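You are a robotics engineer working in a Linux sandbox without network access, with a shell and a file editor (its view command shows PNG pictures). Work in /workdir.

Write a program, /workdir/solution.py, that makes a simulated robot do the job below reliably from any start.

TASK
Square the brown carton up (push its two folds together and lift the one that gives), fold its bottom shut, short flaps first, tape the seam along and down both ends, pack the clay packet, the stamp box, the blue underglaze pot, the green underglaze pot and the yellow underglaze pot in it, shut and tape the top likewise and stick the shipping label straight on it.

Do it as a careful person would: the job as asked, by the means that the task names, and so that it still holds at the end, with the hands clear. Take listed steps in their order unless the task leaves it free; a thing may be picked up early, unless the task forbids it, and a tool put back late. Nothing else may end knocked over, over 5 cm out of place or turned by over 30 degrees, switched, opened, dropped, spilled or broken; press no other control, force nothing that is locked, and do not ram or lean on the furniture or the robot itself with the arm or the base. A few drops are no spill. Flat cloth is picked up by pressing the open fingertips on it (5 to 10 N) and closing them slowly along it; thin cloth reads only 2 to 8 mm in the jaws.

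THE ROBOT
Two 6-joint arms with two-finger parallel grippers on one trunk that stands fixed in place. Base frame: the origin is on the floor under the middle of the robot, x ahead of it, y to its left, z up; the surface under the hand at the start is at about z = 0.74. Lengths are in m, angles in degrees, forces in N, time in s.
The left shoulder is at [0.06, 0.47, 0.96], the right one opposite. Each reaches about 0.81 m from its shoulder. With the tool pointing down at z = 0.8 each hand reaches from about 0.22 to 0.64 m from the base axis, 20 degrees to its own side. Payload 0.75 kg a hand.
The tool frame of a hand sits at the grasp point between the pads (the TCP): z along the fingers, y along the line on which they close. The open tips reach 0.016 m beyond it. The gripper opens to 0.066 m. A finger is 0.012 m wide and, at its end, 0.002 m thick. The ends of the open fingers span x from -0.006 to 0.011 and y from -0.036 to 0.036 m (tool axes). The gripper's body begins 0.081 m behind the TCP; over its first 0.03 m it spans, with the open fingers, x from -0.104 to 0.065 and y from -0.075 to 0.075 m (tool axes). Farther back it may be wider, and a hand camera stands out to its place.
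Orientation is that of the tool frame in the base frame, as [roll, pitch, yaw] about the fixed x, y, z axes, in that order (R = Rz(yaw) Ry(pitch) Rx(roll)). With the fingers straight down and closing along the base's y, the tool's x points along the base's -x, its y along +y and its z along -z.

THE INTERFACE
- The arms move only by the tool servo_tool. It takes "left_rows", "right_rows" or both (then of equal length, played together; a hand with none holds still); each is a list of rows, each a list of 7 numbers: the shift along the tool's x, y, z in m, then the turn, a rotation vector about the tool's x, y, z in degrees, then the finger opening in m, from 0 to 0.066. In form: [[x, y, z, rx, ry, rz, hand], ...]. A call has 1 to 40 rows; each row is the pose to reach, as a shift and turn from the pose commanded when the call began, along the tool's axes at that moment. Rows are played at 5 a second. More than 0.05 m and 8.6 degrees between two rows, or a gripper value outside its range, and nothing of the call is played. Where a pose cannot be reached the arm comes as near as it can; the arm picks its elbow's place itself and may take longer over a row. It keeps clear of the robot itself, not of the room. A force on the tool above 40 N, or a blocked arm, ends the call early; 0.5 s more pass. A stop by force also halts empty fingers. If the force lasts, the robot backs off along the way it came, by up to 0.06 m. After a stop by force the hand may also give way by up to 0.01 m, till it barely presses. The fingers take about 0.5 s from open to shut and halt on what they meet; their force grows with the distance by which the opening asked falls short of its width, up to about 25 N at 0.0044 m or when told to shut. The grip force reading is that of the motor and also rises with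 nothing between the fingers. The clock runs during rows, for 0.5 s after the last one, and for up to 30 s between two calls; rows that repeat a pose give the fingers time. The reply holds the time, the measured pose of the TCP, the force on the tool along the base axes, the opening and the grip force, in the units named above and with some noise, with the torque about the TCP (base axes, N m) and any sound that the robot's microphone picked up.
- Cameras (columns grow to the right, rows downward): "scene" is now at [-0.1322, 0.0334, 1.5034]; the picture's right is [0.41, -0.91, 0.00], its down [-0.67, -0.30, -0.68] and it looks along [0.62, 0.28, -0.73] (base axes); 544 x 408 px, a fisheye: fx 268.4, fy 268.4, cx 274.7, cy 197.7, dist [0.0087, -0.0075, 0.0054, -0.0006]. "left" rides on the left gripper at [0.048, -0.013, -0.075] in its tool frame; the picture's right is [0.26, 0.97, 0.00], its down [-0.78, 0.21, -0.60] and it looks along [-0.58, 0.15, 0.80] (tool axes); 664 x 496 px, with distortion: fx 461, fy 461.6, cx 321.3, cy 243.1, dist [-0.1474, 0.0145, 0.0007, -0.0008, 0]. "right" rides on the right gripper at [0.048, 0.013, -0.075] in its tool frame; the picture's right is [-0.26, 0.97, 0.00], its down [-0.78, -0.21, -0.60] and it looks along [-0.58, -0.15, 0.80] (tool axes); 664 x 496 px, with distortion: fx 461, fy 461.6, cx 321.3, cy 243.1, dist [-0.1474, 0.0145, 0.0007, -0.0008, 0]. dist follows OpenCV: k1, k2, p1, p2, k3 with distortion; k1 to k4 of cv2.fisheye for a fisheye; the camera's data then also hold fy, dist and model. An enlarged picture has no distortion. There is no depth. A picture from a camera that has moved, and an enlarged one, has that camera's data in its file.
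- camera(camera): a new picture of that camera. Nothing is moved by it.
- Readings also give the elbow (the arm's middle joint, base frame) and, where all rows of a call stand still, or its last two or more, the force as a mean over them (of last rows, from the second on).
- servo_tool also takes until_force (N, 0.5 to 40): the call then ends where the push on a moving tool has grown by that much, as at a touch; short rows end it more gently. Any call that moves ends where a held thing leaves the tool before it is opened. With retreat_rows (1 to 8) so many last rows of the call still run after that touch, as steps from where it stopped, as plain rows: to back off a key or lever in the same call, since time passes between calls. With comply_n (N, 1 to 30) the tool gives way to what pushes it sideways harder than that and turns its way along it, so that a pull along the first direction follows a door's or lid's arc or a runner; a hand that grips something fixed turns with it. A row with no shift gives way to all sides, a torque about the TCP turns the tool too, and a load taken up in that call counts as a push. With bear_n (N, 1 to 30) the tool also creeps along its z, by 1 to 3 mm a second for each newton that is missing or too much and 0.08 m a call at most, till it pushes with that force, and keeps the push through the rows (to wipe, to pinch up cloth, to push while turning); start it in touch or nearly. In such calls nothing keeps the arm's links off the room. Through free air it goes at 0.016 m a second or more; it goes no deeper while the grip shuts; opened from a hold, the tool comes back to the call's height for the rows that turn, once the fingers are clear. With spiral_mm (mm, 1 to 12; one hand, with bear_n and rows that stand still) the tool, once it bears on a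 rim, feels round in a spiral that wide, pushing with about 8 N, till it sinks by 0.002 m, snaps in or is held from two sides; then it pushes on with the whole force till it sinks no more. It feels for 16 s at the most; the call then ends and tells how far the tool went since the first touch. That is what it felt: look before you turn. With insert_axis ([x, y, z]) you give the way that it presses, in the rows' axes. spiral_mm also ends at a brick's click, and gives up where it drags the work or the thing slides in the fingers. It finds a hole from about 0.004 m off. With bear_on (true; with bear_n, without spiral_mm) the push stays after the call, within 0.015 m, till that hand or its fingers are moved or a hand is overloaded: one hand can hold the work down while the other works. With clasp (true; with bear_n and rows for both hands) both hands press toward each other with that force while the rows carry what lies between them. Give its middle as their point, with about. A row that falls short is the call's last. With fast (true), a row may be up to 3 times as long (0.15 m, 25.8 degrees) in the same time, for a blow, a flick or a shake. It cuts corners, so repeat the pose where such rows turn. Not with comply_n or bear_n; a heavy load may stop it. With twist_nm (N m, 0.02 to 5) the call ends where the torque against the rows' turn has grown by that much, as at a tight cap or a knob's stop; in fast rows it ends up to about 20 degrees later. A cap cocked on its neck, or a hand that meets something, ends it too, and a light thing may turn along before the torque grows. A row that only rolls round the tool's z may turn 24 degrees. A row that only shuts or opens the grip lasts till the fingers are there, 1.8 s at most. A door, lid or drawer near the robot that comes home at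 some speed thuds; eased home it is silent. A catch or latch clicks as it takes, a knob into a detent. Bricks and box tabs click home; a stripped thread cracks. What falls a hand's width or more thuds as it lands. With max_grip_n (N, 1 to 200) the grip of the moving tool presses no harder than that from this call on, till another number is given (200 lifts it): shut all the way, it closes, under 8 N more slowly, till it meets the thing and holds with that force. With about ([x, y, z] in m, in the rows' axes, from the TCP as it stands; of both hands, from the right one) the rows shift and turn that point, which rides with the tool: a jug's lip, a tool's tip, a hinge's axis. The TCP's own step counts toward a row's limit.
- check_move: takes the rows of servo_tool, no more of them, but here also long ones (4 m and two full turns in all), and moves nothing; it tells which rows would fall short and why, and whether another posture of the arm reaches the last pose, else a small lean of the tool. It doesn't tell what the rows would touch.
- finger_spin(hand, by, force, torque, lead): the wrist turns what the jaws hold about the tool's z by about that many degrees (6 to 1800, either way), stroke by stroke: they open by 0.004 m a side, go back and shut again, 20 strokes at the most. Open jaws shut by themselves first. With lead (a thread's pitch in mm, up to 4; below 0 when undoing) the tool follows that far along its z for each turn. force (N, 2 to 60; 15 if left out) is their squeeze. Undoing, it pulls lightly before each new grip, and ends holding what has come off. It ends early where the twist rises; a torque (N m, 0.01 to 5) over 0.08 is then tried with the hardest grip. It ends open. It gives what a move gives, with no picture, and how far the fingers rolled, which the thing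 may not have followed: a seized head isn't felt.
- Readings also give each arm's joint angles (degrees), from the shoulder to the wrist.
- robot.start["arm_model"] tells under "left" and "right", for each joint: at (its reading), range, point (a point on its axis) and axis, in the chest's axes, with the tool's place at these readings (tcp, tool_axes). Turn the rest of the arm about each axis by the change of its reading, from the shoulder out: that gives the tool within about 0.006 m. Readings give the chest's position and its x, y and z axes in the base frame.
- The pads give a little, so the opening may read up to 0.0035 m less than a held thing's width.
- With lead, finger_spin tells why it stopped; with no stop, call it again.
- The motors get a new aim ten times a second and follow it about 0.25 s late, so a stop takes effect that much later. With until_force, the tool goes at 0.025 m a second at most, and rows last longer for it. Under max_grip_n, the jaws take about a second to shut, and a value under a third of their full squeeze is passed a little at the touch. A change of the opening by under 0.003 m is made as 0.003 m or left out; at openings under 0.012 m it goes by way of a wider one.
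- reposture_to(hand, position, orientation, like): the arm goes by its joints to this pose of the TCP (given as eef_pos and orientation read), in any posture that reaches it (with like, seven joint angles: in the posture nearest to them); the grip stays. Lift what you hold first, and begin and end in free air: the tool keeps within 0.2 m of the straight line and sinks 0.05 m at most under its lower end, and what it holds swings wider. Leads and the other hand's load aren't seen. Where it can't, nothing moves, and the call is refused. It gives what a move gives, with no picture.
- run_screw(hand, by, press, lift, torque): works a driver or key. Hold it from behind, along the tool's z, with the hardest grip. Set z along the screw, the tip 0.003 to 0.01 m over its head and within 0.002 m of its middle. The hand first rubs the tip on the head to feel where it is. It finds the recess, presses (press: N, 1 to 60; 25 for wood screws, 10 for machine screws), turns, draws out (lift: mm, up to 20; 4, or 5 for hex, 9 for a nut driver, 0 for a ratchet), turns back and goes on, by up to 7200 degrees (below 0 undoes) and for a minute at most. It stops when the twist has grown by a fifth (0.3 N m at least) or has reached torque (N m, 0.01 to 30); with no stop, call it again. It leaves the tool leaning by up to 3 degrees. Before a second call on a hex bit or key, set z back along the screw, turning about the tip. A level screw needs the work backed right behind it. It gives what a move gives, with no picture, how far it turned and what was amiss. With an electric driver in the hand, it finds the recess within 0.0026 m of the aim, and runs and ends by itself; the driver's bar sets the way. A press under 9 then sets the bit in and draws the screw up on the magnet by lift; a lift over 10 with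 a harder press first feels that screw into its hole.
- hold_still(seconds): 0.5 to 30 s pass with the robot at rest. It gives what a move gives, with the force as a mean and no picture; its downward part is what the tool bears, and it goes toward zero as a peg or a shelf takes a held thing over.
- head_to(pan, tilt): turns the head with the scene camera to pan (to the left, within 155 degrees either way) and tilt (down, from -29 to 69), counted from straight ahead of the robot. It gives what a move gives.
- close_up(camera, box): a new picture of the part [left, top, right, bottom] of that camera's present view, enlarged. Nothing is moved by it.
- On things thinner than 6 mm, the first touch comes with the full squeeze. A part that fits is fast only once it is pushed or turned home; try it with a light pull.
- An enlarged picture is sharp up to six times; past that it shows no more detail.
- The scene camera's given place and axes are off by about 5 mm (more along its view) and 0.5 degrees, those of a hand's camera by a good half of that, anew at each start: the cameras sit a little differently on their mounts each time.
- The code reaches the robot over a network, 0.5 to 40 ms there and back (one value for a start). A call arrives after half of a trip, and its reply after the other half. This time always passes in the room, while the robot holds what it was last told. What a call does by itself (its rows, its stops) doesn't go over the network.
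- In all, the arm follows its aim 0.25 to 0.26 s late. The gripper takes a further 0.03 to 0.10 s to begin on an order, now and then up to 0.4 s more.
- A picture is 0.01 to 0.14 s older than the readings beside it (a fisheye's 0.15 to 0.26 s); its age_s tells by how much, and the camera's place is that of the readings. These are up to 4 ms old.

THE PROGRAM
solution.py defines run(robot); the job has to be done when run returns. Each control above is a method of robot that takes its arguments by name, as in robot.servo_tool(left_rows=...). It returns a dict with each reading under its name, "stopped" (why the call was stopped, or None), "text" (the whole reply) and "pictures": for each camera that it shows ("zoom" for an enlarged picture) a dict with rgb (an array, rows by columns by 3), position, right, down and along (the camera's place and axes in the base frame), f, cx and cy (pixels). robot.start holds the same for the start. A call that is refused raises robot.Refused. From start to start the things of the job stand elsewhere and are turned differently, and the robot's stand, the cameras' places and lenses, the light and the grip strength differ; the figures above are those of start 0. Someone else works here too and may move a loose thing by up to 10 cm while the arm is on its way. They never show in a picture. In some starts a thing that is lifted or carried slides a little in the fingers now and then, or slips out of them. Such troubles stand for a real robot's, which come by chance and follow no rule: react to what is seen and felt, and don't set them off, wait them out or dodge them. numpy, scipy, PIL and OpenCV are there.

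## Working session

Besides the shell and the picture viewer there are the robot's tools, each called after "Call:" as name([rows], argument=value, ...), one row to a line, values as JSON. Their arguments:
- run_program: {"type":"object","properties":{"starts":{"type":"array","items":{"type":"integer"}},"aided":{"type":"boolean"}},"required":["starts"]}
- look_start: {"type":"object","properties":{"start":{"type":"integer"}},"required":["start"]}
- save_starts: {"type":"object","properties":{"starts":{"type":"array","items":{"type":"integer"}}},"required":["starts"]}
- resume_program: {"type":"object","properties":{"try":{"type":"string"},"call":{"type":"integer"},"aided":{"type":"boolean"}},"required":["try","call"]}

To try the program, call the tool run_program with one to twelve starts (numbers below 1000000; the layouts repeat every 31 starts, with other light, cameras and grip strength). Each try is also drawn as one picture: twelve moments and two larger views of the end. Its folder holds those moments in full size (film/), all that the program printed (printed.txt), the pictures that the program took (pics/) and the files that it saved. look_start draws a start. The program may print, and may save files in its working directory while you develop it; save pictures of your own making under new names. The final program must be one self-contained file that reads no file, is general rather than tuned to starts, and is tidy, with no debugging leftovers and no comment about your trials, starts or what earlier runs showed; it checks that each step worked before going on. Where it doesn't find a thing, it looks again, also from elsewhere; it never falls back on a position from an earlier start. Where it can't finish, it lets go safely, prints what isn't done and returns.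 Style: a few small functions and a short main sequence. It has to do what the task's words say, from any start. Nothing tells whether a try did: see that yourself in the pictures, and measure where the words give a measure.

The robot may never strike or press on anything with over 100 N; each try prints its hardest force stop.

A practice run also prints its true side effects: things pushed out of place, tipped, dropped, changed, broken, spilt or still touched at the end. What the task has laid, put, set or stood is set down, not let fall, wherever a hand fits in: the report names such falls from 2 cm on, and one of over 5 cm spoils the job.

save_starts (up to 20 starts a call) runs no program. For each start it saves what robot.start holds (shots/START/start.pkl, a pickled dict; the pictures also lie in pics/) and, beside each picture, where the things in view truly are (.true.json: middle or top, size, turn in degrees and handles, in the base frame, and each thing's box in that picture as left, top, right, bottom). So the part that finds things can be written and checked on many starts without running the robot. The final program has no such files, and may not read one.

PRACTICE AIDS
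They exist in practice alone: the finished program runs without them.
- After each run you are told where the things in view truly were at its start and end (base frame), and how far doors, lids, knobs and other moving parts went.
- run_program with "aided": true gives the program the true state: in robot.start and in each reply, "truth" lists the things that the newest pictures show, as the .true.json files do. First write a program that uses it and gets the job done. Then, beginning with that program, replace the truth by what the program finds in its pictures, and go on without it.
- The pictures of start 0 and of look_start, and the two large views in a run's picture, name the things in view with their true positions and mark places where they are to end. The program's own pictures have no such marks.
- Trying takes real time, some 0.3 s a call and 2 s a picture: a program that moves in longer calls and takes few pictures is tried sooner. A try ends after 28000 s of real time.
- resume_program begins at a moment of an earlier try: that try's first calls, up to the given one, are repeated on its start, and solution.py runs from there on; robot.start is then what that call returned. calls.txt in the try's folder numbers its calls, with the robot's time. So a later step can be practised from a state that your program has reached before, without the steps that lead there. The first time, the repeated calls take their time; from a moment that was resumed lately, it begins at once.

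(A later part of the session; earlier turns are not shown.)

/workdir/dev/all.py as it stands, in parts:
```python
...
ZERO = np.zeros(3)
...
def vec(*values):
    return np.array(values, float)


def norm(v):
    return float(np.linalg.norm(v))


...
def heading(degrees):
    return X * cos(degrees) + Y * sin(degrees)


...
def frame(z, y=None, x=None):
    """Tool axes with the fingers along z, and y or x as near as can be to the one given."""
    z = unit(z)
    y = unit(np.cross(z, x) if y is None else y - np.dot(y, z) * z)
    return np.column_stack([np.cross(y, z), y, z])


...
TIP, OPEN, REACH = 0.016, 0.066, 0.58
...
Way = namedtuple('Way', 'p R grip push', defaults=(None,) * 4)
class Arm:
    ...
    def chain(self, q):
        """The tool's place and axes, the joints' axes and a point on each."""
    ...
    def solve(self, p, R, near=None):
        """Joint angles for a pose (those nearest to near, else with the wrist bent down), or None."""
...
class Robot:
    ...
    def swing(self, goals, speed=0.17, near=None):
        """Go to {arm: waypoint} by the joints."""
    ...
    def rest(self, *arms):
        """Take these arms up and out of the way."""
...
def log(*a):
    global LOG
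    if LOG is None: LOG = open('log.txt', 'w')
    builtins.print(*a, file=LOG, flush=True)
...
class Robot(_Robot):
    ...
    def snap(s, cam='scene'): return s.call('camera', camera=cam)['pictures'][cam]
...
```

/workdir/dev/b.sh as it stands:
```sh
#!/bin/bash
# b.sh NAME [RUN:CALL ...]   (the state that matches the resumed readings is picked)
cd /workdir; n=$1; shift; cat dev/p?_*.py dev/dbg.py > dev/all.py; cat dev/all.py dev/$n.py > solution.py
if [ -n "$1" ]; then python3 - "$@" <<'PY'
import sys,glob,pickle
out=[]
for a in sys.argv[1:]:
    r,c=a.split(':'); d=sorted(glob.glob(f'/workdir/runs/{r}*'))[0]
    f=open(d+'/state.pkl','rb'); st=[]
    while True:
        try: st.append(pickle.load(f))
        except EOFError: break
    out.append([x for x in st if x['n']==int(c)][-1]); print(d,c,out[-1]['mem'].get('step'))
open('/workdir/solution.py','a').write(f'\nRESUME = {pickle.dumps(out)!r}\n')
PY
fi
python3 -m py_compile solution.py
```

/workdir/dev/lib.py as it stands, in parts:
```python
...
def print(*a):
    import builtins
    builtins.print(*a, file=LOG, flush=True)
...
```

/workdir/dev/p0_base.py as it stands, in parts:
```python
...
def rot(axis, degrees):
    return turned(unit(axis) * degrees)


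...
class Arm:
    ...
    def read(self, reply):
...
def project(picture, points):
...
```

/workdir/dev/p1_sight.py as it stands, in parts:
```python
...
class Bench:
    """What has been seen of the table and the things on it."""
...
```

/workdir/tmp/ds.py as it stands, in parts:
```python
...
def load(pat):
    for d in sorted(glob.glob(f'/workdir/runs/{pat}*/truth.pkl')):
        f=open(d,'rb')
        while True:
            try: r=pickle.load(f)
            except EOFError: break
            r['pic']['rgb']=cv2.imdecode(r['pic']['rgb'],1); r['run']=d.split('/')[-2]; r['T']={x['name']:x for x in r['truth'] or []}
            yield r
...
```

```bash
cd /workdir; cat tmp/hc.py | head -50; sed -n '1,175p' dev/p1_sight.py
```

```text
import sys,pickle,glob,os
exec(open('dev/p0_base.py').read()+open('dev/p1_sight.py').read())
log=lambda *a:0
def data():
    if os.path.exists('tmp/hc.pkl') and not os.environ.get('NEW'): return pickle.load(open('tmp/hc.pkl','rb'))
    D=[]
    for d in sorted(glob.glob('runs/*')):
        if int(d[5:8])<68 or not os.path.exists(d+'/truth.pkl'): continue
        f=open(d+'/truth.pkl','rb')
        while 1:
            try: r=pickle.load(f)
            except Exception: break
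            if r['cam'] not in('left','right') or not r['truth'] or not r['correction']: continue
            tcp=r['arms'][r['cam']=='right'][0]
            c=[(norm(np.array(t['centre'])-tcp),t) for t in r['truth'] if t['name'].replace(' underglaze','') in GOODS]
            if c and min(c,key=lambda x:x[0])[0]<.085: D.append((d[5:],r,min(c,key=lambda x:x[0])[1]))
    pickle.dump(D,open('tmp/hc.pkl','wb')); return D
def pic(r):
    p=dict(r['pic'],rgb=cv2.imdecode(r['pic']['rgb'],1)); return corrected(p,gains=r['correction'][2])
if __name__=='__main__':
  ims=[]
  for d,r,t in data():
    n=t['name'].replace(' underglaze','')
    if sys.argv[1] not in n: continue
    p=pic(r); g=Place(level(t['centre'],TABLE),t['yaw']+90*(t['size'][0]>t['size'][1])); k=GOODS[n]
    s=fit(p,cuboid(k.width,k.length,k.height),k.colour,[g],.02,10) if 'pot' not in n else fit(p,disc(k.width/2,Z*(TABLE+k.height)),k.colour,[g],.02,0)
    print(f"{d}:{r['n']} {s.score:.2f} {((s.p-g.p)[:2]*1000).round()} {s.yaw-g.yaw:.0f};",end=' ')
    if s.score<float(sys.argv[2]):
        im=p['rgb'].astype(np.uint8)[...,::-1].copy(); im[coloured(p,k.colour)]=im[coloured(p,k.colour)]*(1,.7,1)
        for u in project(p,placed(cuboid(k.width,k.length,k.height).points,np.array([s.yaw]))[0]+level(s.p)): cv2.circle(im,tuple(u.astype(int).tolist()),3,(0,0,255),-1)
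        cv2.putText(im,d,(5,30),0,1,(0,255,255),2); ims.append(cv2.resize(im,(332,248)))
  ims=ims[-8:]; ims+=[ims[0]*0]*(-len(ims)%4); cv2.imwrite('tmp/m.png',np.vstack([np.hstack(ims[i:i+4]) for i in range(0,len(ims),4)]))


# ---------------------------------------------------------------- fitting shapes to pictures

# Points on a thing's edges, the edges' directions, the two faces that meet there, and points on its faces.
Shape = namedtuple('Shape', 'points tangents faces body')
# Where a thing stands, how it is turned, and how well its shape fits there (0 to 1).
Place = namedtuple('Place', 'p yaw score', defaults=(1,))


def line(a, b, count, face=Z, other=None):
    points = a + (b - a) * (np.arange(count)[:, None] + 0.5) / count
    return Shape(points, np.tile(unit(b - a), (count, 1)), np.tile([face, face if other is None else other], (count, 1, 1)), np.zeros((0, 3)))


def joined(*shapes):
    return Shape(*map(np.concatenate, zip(*shapes)))


def outline(corners, count):
    """A level polygon, seen from above."""
    shape = joined(*(line(a, b, count) for a, b in zip(corners, np.roll(corners, -1, axis=0))))
    middle = np.mean(corners, axis=0)
    return shape._replace(body=np.concatenate([middle + (shape.points[::2] - middle) * k for k in (0.5, 0.85)]))


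def oblong(length, width, z, centre=ZERO):
    return np.array([centre + (length * i / 2, width * j / 2, z) for i, j in ((1, 1), (-1, 1), (-1, -1), (1, -1))])


def disc(radius, centre):
    return outline(np.array([centre + heading(a) * radius for a in range(0, 360, 12)]), 1)


def walls(length, width, height, count):
    """The feet and the upright edges of a box on the table."""
    feet, out = oblong(length, width, TABLE), (Y, -X, -Y, X)
    shape = joined(*(line(feet[i], feet[(i + 1) % 4], count, out[i]) for i in range(4)),
                   *(line(feet[i], feet[i] + Z * height, count, out[i], out[i - 1]) for i in range(4)))
    return shape._replace(body=shape.points[:4 * count] * (0.8, 0.8, 1) + Z * height * 0.4)


def cuboid(length, width, height, count=6):
    return joined(outline(oblong(length, width, TABLE + height), count), walls(length, width, height, count // 2))


def hue_mask(picture, hues, saturations, values=(0.15, 2)):
    h, s, v = cv2.split(cv2.cvtColor(smooth(picture), cv2.COLOR_RGB2HSV))
    return (abs(wrap(h - np.mean(hues))) <= np.ptp(hues) / 2) & (s >= saturations[0]) & (s <= saturations[1]) & (v > values[0]) & (v < values[1])


def smooth(picture):
    return cv2.GaussianBlur(picture['rgb'].astype(np.float32) / 255, (0, 0), 0.8)


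def coloured(picture, colour):
    """The mask of one of the COLOURS. The green of the pot is told from the table's by how much purer it is."""
    mask = hue_mask(picture, *COLOURS[colour])
    if colour == 'green':
        purity = np.log(smooth(picture)[..., 1] + 0.05) - np.log(smooth(picture)[..., 0] + 0.05)
        table = coloured(picture, 'table')
        mask &= purity > 0.13 + (np.median(purity[table]) if table.mean() > 0.18 else 0.1)
    return mask


COLOURS = {'table': ((58, 175), (0.07, 0.45)), 'card': ((26, 44), (0.33, 0.75)), 'taped card': ((15, 46), (0.3, 1), (0.03, 2)),
           'orange': ((16, 38), (0.55, 1), (0.3, 2)),
           'red': ((-12, 13), (0.5, 1)), 'yellow': ((45, 66), (0.33, 1), (0.35, 2)), 'green': ((105, 170), (0.22, 1)),
           'blue': ((205, 250), (0.3, 1), (0.25, 2)), 'white': ((0, 360), (0, 0.09), (0.58, 2)), 'pale': ((0, 360), (0, 0.22), (0.6, 2))}


def sampled(picture, image, points):
    """The image's values at these points of space; zero outside it."""
    pixels = project(picture, points).astype(np.float32).reshape(-1, points.shape[-2], 2)
    parts = [cv2.remap(image, part, None, cv2.INTER_LINEAR) for part in np.array_split(pixels, len(pixels) // 30000 + 1)]
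    return np.concatenate(parts).reshape(points.shape[:-1] + image.shape[2:])


def placed(vectors, yaws):
    c, s = (f(yaws).reshape((-1,) + (1,) * (vectors.ndim - 1)) for f in (cos, sin))
    x, y, z = np.moveaxis(vectors, -1, 0)
    return np.stack([c * x - s * y, s * x + c * y, z + 0 * c], axis=-1)


def contrast(picture, image, points, tangents, gap):
    """How much the two sides of each edge differ (0 to 1); what is hidden or out of view counts as undecided."""
    across = np.cross(tangents, points - picture['position'])
    across *= gap / np.linalg.norm(across, axis=-1, keepdims=True)
    a, b = (sampled(picture, image, points + side) for side in (across, -across))
    step = np.linalg.norm(a - b, axis=-1)
    return np.where(np.minimum(a[..., 0], b[..., 0]) <= 0, 0.35, step / (step + 12))


def features(picture, colour, hide_robot=True):
    """Lightness (below zero on the robot), two axes of colour and the mask of the colour looked for."""
    mask = cv2.GaussianBlur(coloured(picture, colour).astype(np.float32), (0, 0), 0.8)
    lab = cv2.cvtColor(smooth(picture), cv2.COLOR_RGB2Lab)
    robot = ((lab[..., 0] < 36) & (np.linalg.norm(lab[..., 1:], axis=-1) < 4.5) & hide_robot & (colour != 'white')).astype(np.uint8)
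    robot = cv2.morphologyEx(robot, cv2.MORPH_OPEN, np.ones((4, 4)))
    if picture['position'][2] > 1.4:
        cv2.fillPoly(robot, [project(picture, outline(PLATE * (0.5, 1, 1) + X * PLATE[0, 0] / 2, 12).points).astype(np.int32)], 1)
    lab[cv2.dilate(robot, np.ones((5, 5))) > 0, 0] = -1000
    return np.dstack([lab * np.float32([0.6, 1, 1]), mask * 15])


def rate(picture, image, shape, poses, gap):
    shift = (poses * (1, 1, 0))[:, None]
    points, tangents, faces, body = (placed(part, poses[:, 2]) for part in shape)
    seen = np.einsum('knfi,kni->knf', faces, picture['position'] - points - shift).max(axis=-1) > 0
    edges = np.sum(contrast(picture, image, points + shift, tangents, gap) * seen, axis=1) / seen.sum(axis=1)
    return 0.75 * edges + 0.25 * sampled(picture, image, body + shift)[..., 3].mean(axis=1) / 15


def fit(picture, shape, colour, guesses, span, turn):
    """The Place at which the shape fits best, within span and turn of one of the guesses."""
    image, radius = features(picture, colour), np.linalg.norm(shape.points[:, :2], axis=1).max()
    gap = np.clip(radius / 12, 0.003, 0.008)
    step = vec(gap, gap, np.degrees(gap / radius) * (turn > 0)) * 1.3

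    def around(poses, counts):
        grid = np.stack(np.meshgrid(*(np.arange(-n, n + 1) for n in counts)), axis=-1).reshape(-1, 3)
        return (poses[:, None] + grid * step).reshape(-1, 3)

    poses = around(np.array([(*g.p[:2], g.yaw) for g in guesses]), np.round(vec(span, span, turn) / np.maximum(step, 1e-9)))
    pixel = norm(guesses[0].p - picture['position']) / picture['f']
    for keep in (30, 12, 5, 2, 1):
        scores = np.concatenate([rate(picture, image, shape, part, max(gap, 1.2 * pixel)) for part in np.array_split(poses, len(poses) // 1500 + 1)])
        best = poses[np.argsort(-scores)[:keep]]
        step, gap = step / 2, max(gap / 2, 0.001)
        poses = np.unique(around(best, (1, 1, int(turn > 0))).round(6), axis=0)
    return Place(level(best[0], TABLE), best[0, 2], scores.max())


def blobs(picture, colour, z, least, most=1):
    """Places on the level z of the patches of that colour and size (m2), the largest first."""
    _, _, stats, middles = cv2.connectedComponentsWithStats(coloured(picture, colour).astype(np.uint8))
    points = on_level(picture, middles, z)
    areas = stats[:, cv2.CC_STAT_AREA] * np.sum((points - picture['position']) ** 2, axis=1) / picture['f'] ** 2
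    return [Place(points[i], 0) for i in np.argsort(-areas) if i and least < areas[i] < most]


# ---------------------------------------------------------------- the head's camera

# The robot's own base plate, on which the camera's place and colour cast are checked.
PLATE = oblong(0.4184, 1.2008, 0.8364, vec(-0.03, 0, 0))


def calibration(picture):
    """The shift, the turn and the colour gains that make the plate in the picture look as it is."""
    points, tangents, _, _ = joined(*(line(PLATE[i], PLATE[(i + 1) % 4], n) for i, n in enumerate((25, 40, 25, 60))))
    image = cv2.cvtColor(smooth(picture), cv2.COLOR_RGB2Lab)
    out, offsets, arms = np.cross(tangents, Z), np.linspace(-0.025, 0.025, 101), points - picture['position']
    profiles = np.mean([sampled(picture, image, (points + tangents * along)[:, None] + out[:, None] * offsets[:, None])
                        for along in np.linspace(-0.012, 0.012, 9)], axis=0)
    profiles = cv2.GaussianBlur(profiles, (9, 1), 2)
    steps = np.linalg.norm(profiles[:, 4:] - profiles[:, :-4], axis=-1)
    peaks = (steps[:, 1:-1] > 1.3) & (steps[:, 1:-1] >= steps[:, 2:]) & (steps[:, 1:-1] >= steps[:, :-2])
    misses = offsets[3:-3][peaks.argmax(axis=1)]
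    normals = np.cross(tangents, arms)
    normals /= np.sum(normals * out, axis=1, keepdims=True)
    rows = np.hstack([normals * 0.005, np.cross(arms, normals) * np.radians(0.5)])
    good = (profiles[..., 0].min(axis=1) > 0) & peaks.any(axis=1)
    error = least_squares(lambda e: np.r_[(rows @ e + misses)[good] / 0.001, e * 0.7], np.zeros(6), loss='cauchy').x
    grey = np.median(sampled(picture, smooth(picture), outline(oblong(0.14, 0.5, 0.833, X * 0.1), 12).body[None])[0], axis=0)
    return error[:3] * 0.005, turned(error[3:] * 0.5), np.float32(grey.mean() / grey)


def corrected(picture, shift=ZERO, turn=np.eye(3), gains=1):
    glare = np.clip((picture['rgb'].astype(np.float32) - 215) / 40, 0, 1)
    rgb = np.minimum(picture['rgb'] * (gains + (np.maximum(gains, 1) - gains) * glare), 255)
    return dict(picture, rgb=rgb, position=picture['position'] + shift,
                **{axis: turn @ picture[axis] for axis in ('right', 'down', 'along')})


# ---------------------------------------------------------------- finding the things
```

```bash
cd /workdir; ls shots/16 shots/16/pics; python3 - <<'E'
import json
for c in('left','right'):
    t=json.load(open(f'shots/16/pics/000_{c}.true.json'))
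    for x in (t if isinstance(t,list) else t.get('things',t))[:5]: print(c,x)
E
sed -n '175,330p' dev/p1_sight.py
```

```text
shots/16:
pics
start.pkl

shots/16/pics:
000_left.json
000_left.png
000_left.true.json
000_right.json
000_right.png
000_right.true.json
000_scene.json
000_scene.png
000_scene.true.json
left {'name': 'brown carton', 'centre': [0.425, -0.203, 0.742], 'size': [0.22, 0.111, 0.004], 'yaw': -90.0, 'tilt': 0, 'foot_top_z': [0.74, 0.743], 'box': [-40, 57, -24, 109]}
left {'name': 'clay packet', 'centre': [0.43, 0.107, 0.759], 'size': [0.052, 0.085, 0.038], 'yaw': -86.0, 'tilt': 0, 'foot_top_z': [0.74, 0.778], 'box': [173, 18, 272, 171]}
left {'name': 'brown carton inside', 'top': [0.375, -0.203, 0.818], 'size': [0.208, 0.138], 'yaw': -90.0}
left {'name': 'stamp box', 'centre': [0.405, 0.03, 0.756], 'size': [0.05, 0.075, 0.032], 'yaw': -80.0, 'tilt': 0, 'foot_top_z': [0.74, 0.772], 'box': [44, -36, 168, 102]}
left {'name': 'blue underglaze pot', 'centre': [0.304, 0.032, 0.763], 'size': [0.042, 0.042, 0.046], 'yaw': -177.0, 'tilt': 0, 'foot_top_z': [0.74, 0.786]}
right {'name': 'brown carton', 'centre': [0.425, -0.203, 0.742], 'size': [0.22, 0.111, 0.004], 'yaw': -90.0, 'tilt': 0, 'foot_top_z': [0.74, 0.743], 'box': [269, -44, 489, 106]}
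right {'name': 'clay packet', 'centre': [0.43, 0.107, 0.759], 'size': [0.052, 0.085, 0.038], 'yaw': -86.0, 'tilt': 0, 'foot_top_z': [0.74, 0.778]}
right {'name': 'brown carton inside', 'top': [0.375, -0.203, 0.818], 'size': [0.208, 0.138], 'yaw': -90.0}
right {'name': 'stamp box', 'centre': [0.405, 0.03, 0.756], 'size': [0.05, 0.075, 0.032], 'yaw': -80.0, 'tilt': 0, 'foot_top_z': [0.74, 0.772], 'box': [601, -26, 676, 63]}
right {'name': 'blue underglaze pot', 'centre': [0.304, 0.032, 0.763], 'size': [0.042, 0.042, 0.046], 'yaw': -177.0, 'tilt': 0, 'foot_top_z': [0.74, 0.786]}
# ---------------------------------------------------------------- finding the things

LENGTH, WIDTH, HEIGHT, FLAP, BOARD = 0.22, 0.15, 0.104, 0.075, 0.0035
BOTTOM_UP, TOP_UP = TABLE + 0.187, TABLE + 0.111

# The lying carton: the middle of its lowest wall, the way from its left fold to its right one, and how far it is open.
Tube = namedtuple('Tube', 'p yaw angle')
# The upright carton: the middle of its upper rim, and the ways of its long walls (to the left) and of its short walls (ahead).
# The flaps' angles count inward from upright: the far one, the right one, the near one and the left one.
Box = namedtuple('Box', 'top t s flaps', defaults=(np.zeros(4),))


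def box_at(top, degrees, skew=0):
    return Box(top, heading(degrees), heading(degrees - 90 + skew))


FLAT = outline(oblong(0.376, 0.259, TABLE + 0.009), 14)
LABEL_LEVEL = TABLE + 0.075
LABEL = outline(oblong(0.114, 0.076, LABEL_LEVEL), 10)
# The gun's axes: x from where its handle is gripped to its nose, z up as it lies on its side.
HANDLE, HUB, ROLLER = vec(-0.047, 0, 0), vec(0.077, 0.026, 0), vec(0.183, -0.033, 0)
GUN = joined(disc(0.054, Z * 0.793)._replace(body=np.zeros((0, 3))), disc(0.0375, Z * 0.796), outline(oblong(0.13, 0.021, 0.784, HANDLE - HUB), 10))
HELD_GUN = joined(*(disc(radius, centre + Z * z)._replace(body=np.zeros((0, 3))) for radius, centre, z in ((0.054, HUB, 0.024), (0.012, ROLLER, 0.025))),
                  disc(0.0375, HUB + Z * 0.027), line(ROLLER + vec(0.012, 0, -0.024), ROLLER + vec(0.012, 0, 0.024), 12))

# The width is what the jaws take, at the height grasp.
Kind = namedtuple('Kind', 'width length height grasp weight colour shape')
Good = namedtuple('Good', 'p yaw score kind')


def packet(width, length, height, weight, colour):
    return Kind(width, length, height, 0.031, weight, colour, cuboid(width, length, height))


def standing_pot(colour):
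    return Kind(0.042, 0.042, 0.046, 0.038, 0.8, colour, disc(0.021, Z * (TABLE + 0.046)))


def lying_pot(colour):
    """Its sides at the height of its axis, and the rims of its ends."""
    ends = [Z * (TABLE + 0.021) + Y * y for y in (-0.023, 0.023)]
    rim = [(X * cos(a) + Z * sin(a)) * 0.021 for a in range(0, 361, 30)]
    shape = joined(*(line(ends[0] + rim[k], ends[1] + rim[k], 8) for k in (0, 6)),
                   *(line(end + a, end + b, 1, unit(a + b), Y * np.sign(end[1])) for end in ends for a, b in zip(rim, rim[1:])))
    return Kind(0.042, 0.046, 0.042, 0.03, 0.8, colour, shape._replace(body=np.array([end * (1, 0.88, 1) + point for end in ends for point in rim[1:6]])))


GOODS = {'stamp box': [packet(0.05, 0.075, 0.032, 0.6, 'orange')], 'clay packet': [packet(0.052, 0.085, 0.038, 3, 'pale')],
         **{colour + ' pot': [standing_pot(colour), lying_pot(colour)] for colour in ('yellow', 'blue', 'green')}}


def from_above(picture, colour, xs, ys):
    """The mask of a colour on a grid of the table's level."""
    return sampled(picture, coloured(picture, colour).astype(np.float32), np.stack(np.broadcast_arrays(xs[:, None], ys, TABLE), axis=-1)) > 0.5


def find_table(picture):
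    """The near edge and the left edge of the work table."""
    xs, ys = np.arange(0.2, 0.7, 0.004), np.arange(-0.5, 0.6, 0.004)
    green = from_above(picture, 'table', xs, ys)
    near = xs[np.argmax(green[:, ys < 0.22].mean(axis=1) > 0.2)]
    return near, ys[green[(xs > near) & (xs < near + 0.3)].mean(axis=0) > 0.3].max(initial=0)


def best_fit(picture, shape, colour, guesses, span, turn, least=0.45):
    place = fit(picture, shape, colour, guesses[:5], span, turn) if guesses else None
    return place if place and place.score > least else None


def find_flat(picture, near, left):
    xs, ys = np.arange(near, near + 0.42, 0.005), np.arange(-0.65, left, 0.005)
    i, j = np.nonzero(from_above(picture, 'card', xs, ys))
    guesses = [Place(vec(np.median(xs[i]), np.median(ys[j]), TABLE), -70)] if len(i) > 1000 else []
    return best_fit(picture, FLAT, 'card', guesses, 0.06, 90)


def find_label(picture):
    guesses = [g for g in blobs(picture, 'white', LABEL_LEVEL, 0.002, 0.012) if 0.4 < g.p[0] < 0.8 and -0.15 < g.p[1] < 0.4]
    return best_fit(picture, LABEL, 'white', guesses, 0.03, 50, 0.55)


def paper(picture):
    """The picture with the label all white, print and all, and the rest dark."""
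    pale = hue_mask(picture, (0, 360), (0, 0.2), (0.5, 2)) & ~hue_mask(picture, (80, 175), (0.09, 1))
    mask = (pale | coloured(picture, 'red')).astype(np.uint8)
    size = int(0.012 * picture['f'])
    mask = cv2.morphologyEx(mask, cv2.MORPH_CLOSE, cv2.getStructuringElement(cv2.MORPH_ELLIPSE, (size, size)))
    return dict(picture, rgb=np.dstack([mask * 200 + 50] * 3))


def find_held_label(picture, corner, yaw):
    """The near right corner of the label that hangs from the left hand."""
    at, droop = Z * corner[2], sloped(X, 36)
    shape = joined(line(at, at + Y * 0.03, 12), line(at, at + droop * 0.025, 6))
    shape = shape._replace(body=np.array([at + droop * a + Y * b for a, b in product((0.003, 0.012), (0.003, 0.012, 0.024))]))
    return best_fit(paper(picture), shape, 'white', [Place(corner, yaw)], 0.024, 20, 0.62)


def find_gun(picture):
    guesses = [g for g in blobs(picture, 'red', 0.796, 0.0015) if g.p[1] < -0.25]
    place = best_fit(picture, GUN, 'red', guesses, 0.015, 70)
    return place and place._replace(p=level(place.p - rot(Z, place.yaw) @ HUB, TABLE + 0.029))


def is_round(kind):
    return kind.width == kind.length


def fit_good(picture, kinds, guesses, span, expected=None):
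    """The one of these kinds that fits best; the expected one is turned much as the guess says."""
    found = []
    for kind in kinds:
        turn, least = (0, 0.55) if is_round(kind) else (10 if kind is expected else 90, 0.4)
        place = best_fit(picture, kind.shape, kind.colour, guesses, span, turn, least)
        found += [Good(*place, kind)] if place else []
    return max(found, key=lambda good: good.score, default=None)


def find_good(picture, kinds, allowed):
    """Where one of the goods is, among the points that are allowed."""
    orange, colour = kinds[0].colour == 'orange', kinds[0].colour.replace('pale', 'white')
    guesses = [g for g in blobs(picture, colour, TABLE + 0.03, 0.0002 if orange else 0.0003, 0.008) if allowed(g.p)]
    return fit_good(picture, kinds, guesses, 0.04 if orange else 0.02)


def carton_faces(foot, t, s, up, height, flaps):
    """A corner and two sides of each wall and each upper flap, for many cartons at once. A flap's angle counts inward."""
    corners = [foot + t * i * (LENGTH + BOARD) / 2 + s * j * (WIDTH + BOARD) / 2 for i, j in ((1, 1), (-1, 1), (-1, -1), (1, -1), (1, 1))]
    faces = []
    for k, (a, b) in enumerate(zip(corners, corners[1:])):
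        rise, angle = up * (height - 0.004 * (k % 2)), flaps[:, k:k + 1]
        inward = np.cross(b - a, up) / norm((b - a)[0])
        faces += [(a, b - a, rise), (a + rise + (up * np.maximum(sin(angle), 0) + inward * np.maximum(-sin(angle), 0) / 2) * BOARD, b - a, FLAP * (up * cos(angle) + inward * sin(angle)))]
    return np.array([np.broadcast_arrays(*face) for face in faces], np.float32).transpose(2, 0, 1, 3)


def standing(z, numbers):
    """The numbers are x, y, the seam's heading, the skew and the four flaps' angles."""
    box = box_at(numbers[:, :2] @ [X, Y] + Z * TABLE, numbers[:, 2:3], numbers[:, 3:4])
    return carton_faces(*box[:3], Z, z - TABLE, numbers[:, 4:])


def lying(numbers):
    """The numbers are those of a Tube."""
    yaw, angle = numbers[:, 2:3], numbers[:, 3:4]
    s, up = heading(yaw) * cos(angle) + Z * sin(angle), heading(yaw - 90)
    foot = numbers[:, :2] @ [X, Y] + Z * (TABLE + 0.006) + s * WIDTH / 2 - up * 0.131
    return carton_faces(foot, heading(yaw), s, up, BOTTOM_UP - TABLE, 0 * numbers)


def in_view(picture, faces, points):
    sides = np.concatenate([faces[:, :, 1:], np.cross(faces[:, :, 1:2], faces[:, :, 2:])], axis=2)
    eye, seen = ((p - faces[:, :, :1]) @ np.linalg.inv(sides) for p in (np.float32(picture['position']), points[:, None]))
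    share = eye[..., 2:] / (eye[..., 2:] - seen[..., 2:] + 1e-9)
    across, along, _ = np.moveaxis(abs(eye + (seen - eye) * share - 0.5), -1, 0)
    return ~np.any((share[..., 0] < 0.992) & (across < 0.51) & (along < 0.51), axis=1)
```

```bash
cd /workdir; cat > tmp/cb.py <<'E'
import json,sys
exec(open('dev/p0_base.py').read())
def lp(f):
    p=json.load(open(f+'.json'))
    for k in('position','right','down','along'): p[k]=np.array(p[k])
    return p
for n in (16,8,3):
  for c in('left','right','scene'):
    f=f'shots/{n}/pics/000_{c}'; p=lp(f); T=json.load(open(f+'.true.json')); T=T if isinstance(T,list) else T['things']
    im=cv2.imread(f+'.png')
    for t in T:
        if 'box' in t and 'centre' in t and ('pot' in t['name'] or t['name'] in('clay packet','stamp box','shipping label')):
            P=np.array(t['centre'])+np.array(list(product((-.5,.5),repeat=3)))*t['size']@rot(Z,t['yaw']).T
            u=project(p,P); print(n,c,t['name'][:6],t['box'],np.r_[u.min(0),u.max(0)].round()-t['box'])
            cv2.rectangle(im,t['box'][:2],t['box'][2:],(0,0,255),1)
    if n==16 and c=='left': cv2.imwrite('tmp/m.png',im)
E
python3 tmp/cb.py | head -40
```

```text
16 left clay p [173, 18, 272, 171] [-15. -23. -13. -17.]
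16 left stamp  [44, -36, 168, 102] [-10. -20. -23. -25.]
16 left green  [257, 181, 317, 258] [-17. -24.  -7. -11.]
16 left yellow [354, 12, 431, 94] [-21. -33.   5.  -8.]
16 left shippi [87, 253, 150, 367] [-69. -36. -18. -13.]
16 right stamp  [601, -26, 676, 63] [ -6. -31.  12.   2.]
16 scene clay p [176, 249, 198, 280] [-2. -2. -2. -3.]
16 scene stamp  [198, 251, 221, 278] [-1. -1. -2. -1.]
16 scene blue u [206, 280, 222, 298] [-3. -3.  0.  0.]
16 scene green  [160, 240, 175, 257] [-1. -3. -1.  0.]
16 scene yellow [152, 273, 169, 291] [-1. -3. -2. -2.]
16 scene shippi [184, 204, 208, 231] [-1. -2. -2. -2.]
8 left clay p [415, 82, 514, 215] [-5.  5. -9.  1.]
8 left stamp  [105, 113, 194, 224] [-15.  -5.  -6.  -5.]
8 left blue u [265, 66, 332, 147] [-8. -8.  2.  4.]
8 left green  [352, -18, 431, 65] [-10.  -6.   1.   9.]
8 left yellow [316, 216, 369, 287] [-17. -11.   2.   7.]
8 left shippi [158, 293, 263, 398] [-8. -5. -8. -3.]
8 right stamp  [481, 74, 549, 105] [-11.  -7.  17.  79.]
8 right blue u [602, -14, 675, 59] [ 1. -8. 12. -4.]
8 right yellow [670, 112, 681, 122] [-19. -17.  57.  57.]
8 scene clay p [259, 251, 277, 277] [-1.  0. -2.  1.]
8 scene stamp  [326, 254, 343, 277] [-1.  1. -2.  1.]
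8 scene blue u [295, 265, 308, 283] [-4.  0. -1.  2.]
8 scene green  [277, 277, 290, 295] [-3.  0. -1.  2.]
8 scene yellow [289, 237, 300, 254] [-4.  0.  1.  3.]
8 scene shippi [313, 214, 338, 240] [-2.  1. -1.  1.]
3 left clay p [278, 227, 404, 343] [ 15. -19.  17. -16.]
3 left stamp  [71, -7, 182, 120] [ 11. -15.  12.   8.]
3 left blue u [160, 218, 225, 295] [  8. -28.  24.  -8.]
3 left green  [265, 4, 342, 87] [  5. -36.  33.  -5.]
3 left shippi [83, 306, 194, 424] [ 17. -14.  15. -20.]
3 right stamp  [598, -26, 678, 84] [ 37. -11.  62.   5.]
3 right shippi [673, 266, 686, 311] [  2. -32. 100.  47.]
3 scene clay p [111, 126, 138, 146] [ 1. -2.  1. -2.]
3 scene stamp  [165, 129, 187, 155] [ 3. -2.  1. -1.]
3 scene blue u [144, 114, 161, 132] [ 1. -2.  0. -1.]
3 scene green  [142, 154, 159, 173] [ 1. -2.  1. -1.]
3 scene yellow [172, 160, 189, 179] [ 0. -4.  3.  0.]
3 scene shippi [136, 82, 164, 112] [ 3.  0.  0. -2.]
```

View /workdir/tmp/m.png

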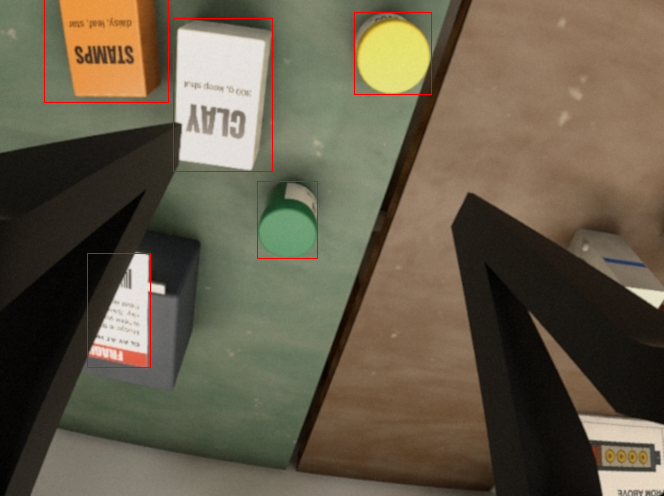

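```bash
cd /workdir; cat > dev/e28.py <<'E'
def main(b):
    b.quiet=True; B=b.bench=Bench(b); rng=np.random.default_rng(1)
    c=np.mean([g.p for g in B.goods.values()],axis=0)
    for arm in b.arms:
        along=vec(-.58,.15*arm.sign,.8); n=0; b.snap(arm.side)
        for _ in range(20000):
            cam=vec(rng.uniform(.22,.6),rng.uniform(-.2,.45) if arm.sign>0 else rng.uniform(-.3,.1),rng.uniform(1.0,1.2))
            d=c+rng.normal(0,.02,3)*(1,1,0)-cam
            if not .27<norm(d)<.5: continue
            R=frame(d,x=heading(rng.uniform(0,360)))@frame(along,x=X).T
            w=Way(cam-R@vec(.048,-.013*arm.sign,-.075),R,OPEN,ZERO); q=arm.solve(w.p,R)
            if q is None or w.p[2]<.95 or not 12<q[4]<115 or abs(q[3])>100 or abs(q[5])>150 or q[1]>62 or q[2]<35 or norm(q-arm.goal_q)>150: continue
            if min(arm.chain(arm.goal_q+(q-arm.goal_q)*t)[0][2] for t in np.linspace(0,1,9))<.92: continue
            b.swing({arm:w}); b.snap(arm.side); n+=1
            if n>=26: break
        log(arm.side,n); b.rest(arm)
E
dev/b.sh e28; sed -n '330,400p' dev/p1_sight.py
```

```text
    return ~np.any((share[..., 0] < 0.992) & (across < 0.51) & (along < 0.51), axis=1)


def edge_fit(picture, image, faces, gap):
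    """How much better than chance the edges in view show in the picture. A hinge counts as far as its flap is bent."""
    steps = (np.arange(8) + 0.5) / 8
    marks = np.float32([(1, *pair) for step in steps for pair in ((step, 0), (step, 1), (0, step), (1, step))])
    points = (marks @ faces).reshape(len(faces), -1, 3)
    tangents = (np.tile(np.float32([Y, Y, Z, Z]), (len(steps), 1)) @ faces).reshape(points.shape)
    weights = np.tile([(1, 0, 0.5, 0.5), (1, 1, 0.5, 0.5)], (len(faces), 4, len(steps)))
    weights[:, 1::2, ::4] = np.linalg.norm(np.cross(faces[:, 1::2, 2], unit(faces[0, 0, 2])), axis=-1)[..., None] / FLAP
    weights = weights.reshape(len(faces), -1) * in_view(picture, faces, points)
    return np.mean((contrast(picture, image, points, tangents, gap) - 0.35) * weights, axis=1) * 2


def outline_fit(picture, image, faces):
    """How much more card than other things the faces cover in the picture, as a share of the carton's size."""
    gain = cv2.resize((image[..., 3] / 7.5 - 1) * (image[..., 0] > 0), None, fx=0.25, fy=0.25, interpolation=cv2.INTER_AREA)
    corners = project(picture, np.array([(1, 0, 0), (1, 1, 0), (1, 1, 1), (1, 0, 1)]) @ faces)
    gains = []
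    for quads in np.int32(corners.reshape(len(faces), -1, 4, 2) * 4 - 6):
        cover = np.zeros(gain.shape, np.uint8)
        for quad in quads:
            cv2.fillConvexPoly(cover, quad, 1, shift=4)
        gains.append(gain[cover > 0].sum())
    return np.array(gains) / (0.25 * 0.25 * picture['f'] / norm(faces[0, 0, 0] - picture['position'])) ** 2


def refined(score, guess, spread):
    """The numbers, about spread from the guess, at which score(many numbers, gap) is highest, as the gap across the edges narrows."""
    random, middle, scatter = np.random.default_rng(0), np.zeros(len(guess)), np.eye(len(guess)) * 4
    for gap in np.geomspace(0.009, 0.0018, 22):
        tries = random.multivariate_normal(middle, scatter, 240)
        best = tries[np.argsort(0.005 * np.log1p(tries ** 2).sum(axis=1) - score(guess + tries * spread, gap))[:24]]
        scatter = 0.5 * scatter + 0.5 * (best - middle).T @ (best - middle) / len(best)
        middle = best.mean(axis=0)
    return guess + middle * spread


def fit_carton(picture, faces_of, guess, spread):
    """The numbers at which faces_of(numbers) is most like the picture, and how well its edges show there."""
    image = features(picture, 'taped card')

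    def score(numbers, gap):
        faces = faces_of(numbers)
        return edge_fit(picture, image, faces, gap) + outline_fit(picture, image, faces) * gap * 50

    numbers = refined(score, guess, spread)
    return numbers, edge_fit(picture, image, faces_of(numbers[None]), 0.0018)[0]


def fit_held(picture, shape, colour, origin, axes, pivot, spread):
    """The origin and the axes of a thing in the hand, which may have slid and turned about pivot, and how well its shape fits."""
    image = features(picture, colour, False)

    def moved(numbers, points):
        return (points - pivot) @ (axes @ turned(numbers[:, 3:])).transpose(0, 2, 1) + origin + (pivot + numbers[:, None, :3]) @ axes.T

    def score(numbers, gap):
        points = moved(numbers, shape.points)
        edges = contrast(picture, image, points, moved(numbers, shape.points + shape.tangents) - points, gap * 0.7)
        return 0.75 * edges.mean(axis=1) + 0.25 * sampled(picture, image, moved(numbers, shape.body))[..., 3].mean(axis=1) / 15

    best = refined(score, np.zeros(6), spread)[None]
    return moved(best, ZERO[None])[0, 0], axes @ turned(best[0, 3:]), score(best, 0.0018)[0]


def find_held_gun(picture, origin, axes, grip):
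    """Its origin and its axes, if it hangs about as expected."""
    seen, turn, score = fit_held(picture, HELD_GUN, 'red', origin, axes, grip, vec(0.002, 0.002, 0.003, 2, 6, 1))
    log('   gun score', round(score, 2), mm(seen + turn @ ROLLER - origin - axes @ ROLLER))
```

Call:
run_program(starts=[16,8,6,3], aided=true)

```text
start 16: the program ran to its end; ended at 182 s after 117 calls; force stops 0; side effects: none; picture: runs/126_start16/film.png
truly, at the start (base frame, m): brown carton middle [0.425, -0.203, 0.742], turned -90.0 degrees; clay packet middle [0.43, 0.107, 0.759], turned -86.0 degrees; brown carton inside top [0.375, -0.203, 0.818], turned -90.0 degrees; stamp box middle [0.405, 0.03, 0.756], turned -80.0 degrees; blue underglaze pot middle [0.304, 0.032, 0.763], turned -177.0 degrees; green underglaze pot middle [0.509, 0.168, 0.763], turned -177.0 degrees; yellow underglaze pot middle [0.377, 0.204, 0.763], turned -97.0 degrees; shipping label middle [0.585, 0.042, 0.815], turned -90.0 degrees; brown carton left bottom flap middle [0.335, -0.168, 0.748], turned to 0.0 degrees (shut 90.0, open 0.0); brown carton left wall middle [0.425, -0.168, 0.748], turned to 2.0 degrees (shut 90.0, open 0.0); brown carton front bottom flap middle [0.331, -0.203, 0.742], turned to 0.0 degrees (shut 90.0, open 0.0); brown carton left top flap middle [0.515, -0.168, 0.748], turned to 0.0 degrees (shut 90.0, open 0.0); brown carton back bottom flap middle [0.331, -0.353, 0.751], turned to 0.0 degrees (shut 90.0, open 0.0); brown carton back wall middle [0.425, -0.353, 0.751], turned to 178.0 degrees (shut 90.0, open 0.0); brown carton front top flap middle [0.519, -0.203, 0.742], turned to 0.0 degrees (shut 90.0, open 0.0); label feeder middle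 [0.611, 0.042, 0.777], turned -90.0 degrees
truly, at the end (base frame, m): brown carton middle [0.425, -0.203, 0.742], turned -90.0 degrees; clay packet middle [0.43, 0.107, 0.759], turned -86.0 degrees; brown carton inside top [0.375, -0.203, 0.818], turned -90.0 degrees; stamp box middle [0.405, 0.03, 0.756], turned -80.0 degrees; blue underglaze pot middle [0.304, 0.032, 0.763], turned -177.0 degrees; green underglaze pot middle [0.509, 0.168, 0.763], turned -177.0 degrees; yellow underglaze pot middle [0.377, 0.204, 0.763], turned -97.0 degrees; shipping label middle [0.585, 0.042, 0.815], turned -90.0 degrees; middle mould piece middle [0.435, 0.513, 0.779], turned -98.0 degrees; brown carton back bottom flap middle [0.331, -0.353, 0.751], turned to 0.0 degrees (shut 90.0, open 0.0); red wedge middle [0.425, 0.636, 0.797], turned -90.0 degrees; middle mould piece middle [0.5, 0.428, 0.779], turned -85.0 degrees; brown carton back wall middle [0.425, -0.353, 0.751], turned to 178.0 degrees (shut 90.0, open 0.0); red tape gun middle [0.474, -0.594, 0.769], turned 10.0 degrees; pressure block middle [0.545, 0.515, 0.775], turned -86.0 degrees; slip funnel middle [0.425, 0.687, 0.769], turned -90.0 degrees
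truly, parts that move: brown carton left bottom flap turns from 90 (shut) to 0 (open) degrees: 0 at the start, 0 to 0 on the way, 0 at the end; brown carton left wall turns from 90 (shut) to 0 (open) degrees: 2 at the start, 2 to 2 on the way, 2 at the end; brown carton front bottom flap turns from 90 (shut) to 0 (open) degrees: 0 at the start, 0 to 0 on the way, 0 at the end; brown carton left top flap turns from 90 (shut) to 0 (open) degrees: 0 at the start, 0 to 0 on the way, 0 at the end; brown carton back bottom flap turns from 90 (shut) to 0 (open) degrees: 0 at the start, 0 to 0 on the way, 0 at the end; brown carton back wall turns from 90 (shut) to 0 (open) degrees: 178 at the start, 178 to 178 on the way, 178 at the end; brown carton front top flap turns from 90 (shut) to 0 (open) degrees: 0 at the start, 0 to 0 on the way, 0 at the end; brown carton back top flap turns from 90 (shut) to 0 (open) degrees: 0 at the start, 0 to 0 on the way, 0 at the end

start 8: the program ran to its end; ended at 168 s after 117 calls; force stops 0; side effects: none; picture: runs/126_start8/film.png
truly, at the start (base frame, m): brown carton middle [0.425, -0.153, 0.742], turned -90.0 degrees; clay packet middle [0.395, 0.248, 0.759], turned 107.0 degrees; brown carton inside top [0.375, -0.153, 0.818], turned -90.0 degrees; stamp box middle [0.462, 0.027, 0.756], turned 105.0 degrees; blue underglaze pot middle [0.387, 0.128, 0.763], turned -87.0 degrees; green underglaze pot middle [0.322, 0.17, 0.763], turned 30.0 degrees; yellow underglaze pot middle [0.499, 0.186, 0.763], turned -138.0 degrees; shipping label middle [0.585, 0.092, 0.815], turned -90.0 degrees; brown carton left bottom flap middle [0.335, -0.118, 0.748], turned to 0.0 degrees (shut 90.0, open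 0.0); brown carton front bottom flap middle [0.331, -0.153, 0.742], turned to 0.0 degrees (shut 90.0, open 0.0); brown carton left wall middle [0.425, -0.118, 0.748], turned to 2.0 degrees (shut 90.0, open 0.0); brown carton left top flap middle [0.515, -0.118, 0.748], turned to 0.0 degrees (shut 90.0, open 0.0); brown carton back bottom flap middle [0.331, -0.303, 0.751], turned to 0.0 degrees (shut 90.0, open 0.0); brown carton front top flap middle [0.519, -0.153, 0.742], turned to 0.0 degrees (shut 90.0, open 0.0); brown carton back wall middle [0.425, -0.303, 0.751], turned to 178.0 degrees (shut 90.0, open 0.0); label feeder middle [0.611, 0.092, 0.777], turned -90.0 degrees
truly, at the end (base frame, m): brown carton middle [0.425, -0.153, 0.742], turned -90.0 degrees; clay packet middle [0.395, 0.248, 0.759], turned 107.0 degrees; brown carton inside top [0.375, -0.153, 0.818], turned -90.0 degrees; stamp box middle [0.462, 0.027, 0.756], turned 105.0 degrees; blue underglaze pot middle [0.387, 0.128, 0.763], turned -87.0 degrees; green underglaze pot middle [0.322, 0.17, 0.763], turned 30.0 degrees; yellow underglaze pot middle [0.499, 0.186, 0.763], turned -138.0 degrees; shipping label middle [0.585, 0.092, 0.815], turned -90.0 degrees; middle mould piece middle [0.435, 0.563, 0.779], turned -98.0 degrees; middle mould piece middle [0.5, 0.478, 0.779], turned -85.0 degrees; brown carton right bottom flap middle [0.335, -0.338, 0.744], turned to -0.0 degrees (shut 90.0, open 0.0); brown carton back bottom flap middle [0.331, -0.303, 0.751], turned to 0.0 degrees (shut 90.0, open 0.0); red wedge middle [0.425, 0.686, 0.797], turned -90.0 degrees; red tape gun middle [0.474, -0.544, 0.769], turned 10.0 degrees; brown carton right wall middle [0.425, -0.338,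 0.744], turned to 2.0 degrees (shut 90.0, open 0.0); brown carton back wall middle [0.425, -0.303, 0.751], turned to 178.0 degrees (shut 90.0, open 0.0)
truly, parts that move: brown carton left bottom flap turns from 90 (shut) to 0 (open) degrees: 0 at the start, 0 to 0 on the way, 0 at the end; brown carton front bottom flap turns from 90 (shut) to 0 (open) degrees: 0 at the start, 0 to 0 on the way, 0 at the end; brown carton left wall turns from 90 (shut) to 0 (open) degrees: 2 at the start, 2 to 2 on the way, 2 at the end; brown carton left top flap turns from 90 (shut) to 0 (open) degrees: 0 at the start, 0 to 0 on the way, 0 at the end; brown carton back bottom flap turns from 90 (shut) to 0 (open) degrees: 0 at the start, 0 to 0 on the way, 0 at the end; brown carton front top flap turns from 90 (shut) to 0 (open) degrees: 0 at the start, 0 to 0 on the way, 0 at the end; brown carton back wall turns from 90 (shut) to 0 (open) degrees: 178 at the start, 178 to 178 on the way, 178 at the end; brown carton back top flap turns from 90 (shut) to 0 (open) degrees: 0 at the start, 0 to 0 on the way, 0 at the end

start 6: the program ran to its end; ended at 171 s after 116 calls; force stops 0; side effects: none; picture: runs/126_start6/film.png
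truly, at the start (base frame, m): brown carton middle [0.409, -0.134, 0.742], turned -70.0 degrees; clay packet middle [0.486, 0.18, 0.759], turned -129.0 degrees; brown carton inside top [0.362, -0.15, 0.818], turned -70.0 degrees; stamp box middle [0.43, 0.047, 0.756], turned -86.0 degrees; blue underglaze pot middle [0.298, 0.125, 0.763], turned 48.0 degrees; green underglaze pot middle [0.39, 0.123, 0.763], turned -71.0 degrees; yellow underglaze pot middle [0.332, 0.046, 0.763], turned 60.0 degrees; shipping label middle [0.587, 0.101, 0.815], turned -87.0 degrees; brown carton front bottom flap middle [0.32, -0.165, 0.742], turned to 0.0 degrees (shut 90.0, open 0.0); brown carton left bottom flap middle [0.312, -0.131, 0.748], turned to 0.0 degrees (shut 90.0, open 0.0); brown carton left wall middle [0.397, -0.101, 0.748], turned to 2.0 degrees (shut 90.0, open 0.0); brown carton back wall middle [0.459, -0.275, 0.751], turned to 178.0 degrees (shut 90.0, open 0.0); brown carton back bottom flap middle [0.371, -0.307, 0.751], turned to 0.0 degrees (shut 90.0, open 0.0); brown carton left top flap middle [0.481, -0.07, 0.748], turned to 0.0 degrees (shut 90.0, open 0.0); brown carton front top flap middle [0.497, -0.102, 0.742], turned to 0.0 degrees (shut 90.0, open 0.0); brown carton back top flap middle [0.547, -0.243, 0.751], turned to 0.0 degrees (shut 90.0, open 0.0)
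truly, at the end (base frame, m): brown carton middle [0.409, -0.134, 0.742], turned -70.0 degrees; clay packet middle [0.486, 0.18, 0.759], turned -129.0 degrees; brown carton inside top [0.362, -0.15, 0.818], turned -70.0 degrees; stamp box middle [0.43, 0.047, 0.756], turned -86.0 degrees; blue underglaze pot middle [0.298, 0.125, 0.763], turned 48.0 degrees; green underglaze pot middle [0.39, 0.123, 0.763], turned -71.0 degrees; yellow underglaze pot middle [0.332, 0.046, 0.763], turned 60.0 degrees; shipping label middle [0.587, 0.101, 0.815], turned -87.0 degrees; middle mould piece middle [0.435, 0.563, 0.779], turned -98.0 degrees; middle mould piece middle [0.5, 0.478, 0.779], turned -85.0 degrees; red tape gun middle [0.484, -0.499, 0.769], turned 12.0 degrees; brown carton back bottom flap middle [0.371, -0.307, 0.751], turned to 0.0 degrees (shut 90.0, open 0.0); red wedge middle [0.425, 0.686, 0.797], turned -90.0 degrees; pressure block middle [0.545, 0.565, 0.775], turned -86.0 degrees; brown carton back wall middle [0.459, -0.275, 0.751], turned to 178.0 degrees (shut 90.0, open 0.0); slip funnel middle [0.425, 0.737, 0.769], turned -90.0 degrees
truly, parts that move: brown carton front bottom flap turns from 90 (shut) to 0 (open) degrees: 0 at the start, 0 to 0 on the way, 0 at the end; brown carton left bottom flap turns from 90 (shut) to 0 (open) degrees: 0 at the start, 0 to 0 on the way, 0 at the end; brown carton left wall turns from 90 (shut) to 0 (open) degrees: 2 at the start, 2 to 2 on the way, 2 at the end; brown carton back wall turns from 90 (shut) to 0 (open) degrees: 178 at the start, 178 to 178 on the way, 178 at the end; brown carton back bottom flap turns from 90 (shut) to 0 (open) degrees: 0 at the start, 0 to 0 on the way, 0 at the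 end; brown carton left top flap turns from 90 (shut) to 0 (open) degrees: 0 at the start, 0 to 0 on the way, 0 at the end; brown carton front top flap turns from 90 (shut) to 0 (open) degrees: 0 at the start, 0 to 0 on the way, 0 at the end; brown carton back top flap turns from 90 (shut) to 0 (open) degrees: 0 at the start, 0 to 0 on the way, 0 at the end

start 3: the program ran to its end; ended at 179 s after 117 calls; force stops 0; side effects: none; picture: runs/126_start3/film.png
truly, at the start (base frame, m): clay packet middle [0.554, 0.242, 0.759], turned -22.0 degrees; brown carton inside top [0.351, -0.183, 0.818], turned -11.0 degrees; stamp box middle [0.425, 0.062, 0.756], turned -95.0 degrees; blue underglaze pot middle [0.548, 0.125, 0.763], turned 167.0 degrees; green underglaze pot middle [0.381, 0.168, 0.763], turned 168.0 degrees; yellow underglaze pot middle [0.31, 0.076, 0.763], turned -85.0 degrees; shipping label middle [0.629, 0.1, 0.815], turned -88.0 degrees; brown carton left wall middle [0.326, -0.127, 0.748], turned to 2.0 degrees (shut 90.0, open 0.0); brown carton left bottom flap middle [0.309, -0.216, 0.748], turned to 0.0 degrees (shut 90.0, open 0.0); brown carton front bottom flap middle [0.343, -0.226, 0.742], turned to 0.0 degrees (shut 90.0, open 0.0); brown carton back wall middle [0.508, -0.163, 0.751], turned to 178.0 degrees (shut 90.0, open 0.0); brown carton left top flap middle [0.344, -0.039, 0.748], turned to 0.0 degrees (shut 90.0, open 0.0); brown carton front top flap middle [0.379, -0.042, 0.742], turned to 0.0 degrees (shut 90.0, open 0.0); brown carton back bottom flap middle [0.49, -0.255, 0.751], turned to 0.0 degrees (shut 90.0, open 0.0); brown carton back top flap middle [0.526, -0.071, 0.751], turned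 to 0.0 degrees (shut 90.0, open 0.0); label feeder middle [0.655, 0.101, 0.777], turned -88.0 degrees
truly, at the end (base frame, m): brown carton middle [0.361, -0.134, 0.742], turned -11.0 degrees; clay packet middle [0.554, 0.242, 0.759], turned -22.0 degrees; brown carton inside top [0.351, -0.183, 0.818], turned -11.0 degrees; stamp box middle [0.425, 0.062, 0.756], turned -95.0 degrees; blue underglaze pot middle [0.548, 0.125, 0.763], turned 167.0 degrees; green underglaze pot middle [0.381, 0.168, 0.763], turned 168.0 degrees; yellow underglaze pot middle [0.31, 0.076, 0.763], turned -85.0 degrees; shipping label middle [0.629, 0.1, 0.815], turned -88.0 degrees; middle mould piece middle [0.435, 0.613, 0.779], turned -98.0 degrees; middle mould piece middle [0.5, 0.528, 0.779], turned -85.0 degrees; red tape gun middle [0.529, -0.521, 0.769], turned 10.0 degrees; red wedge middle [0.425, 0.736, 0.797], turned -90.0 degrees; brown carton left bottom flap middle [0.309, -0.216, 0.748], turned to 0.0 degrees (shut 90.0, open 0.0); brown carton front bottom flap middle [0.343, -0.226, 0.742], turned to 0.0 degrees (shut 90.0, open 0.0); pressure block middle [0.545, 0.615, 0.775], turned -86.0 degrees; brown carton back bottom flap middle [0.49, -0.255, 0.751], turned to 0.0 degrees (shut 90.0, open 0.0)
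truly, parts that move: brown carton left wall turns from 90 (shut) to 0 (open) degrees: 2 at the start, 2 to 2 on the way, 2 at the end; brown carton left bottom flap turns from 90 (shut) to 0 (open) degrees: 0 at the start, 0 to 0 on the way, 0 at the end; brown carton front bottom flap turns from 90 (shut) to 0 (open) degrees: 0 at the start, 0 to 0 on the way, 0 at the end; brown carton back wall turns from 90 (shut) to 0 (open) degrees: 178 at the start, 178 to 178 on the way, 178 at the end; brown carton left top flap turns from 90 (shut) to 0 (open) degrees: 0 at the start, 0 to 0 on the way, 0 at the end; brown carton front top flap turns from 90 (shut) to 0 (open) degrees: 0 at the start, 0 to 0 on the way, 0 at the end; brown carton back bottom flap turns from 90 (shut) to 0 (open) degrees: 0 at the start, 0 to 0 on the way, 0 at the end; brown carton back top flap turns from 90 (shut) to 0 (open) degrees: 0 at the start, 0 to 0 on the way, 0 at the end
```

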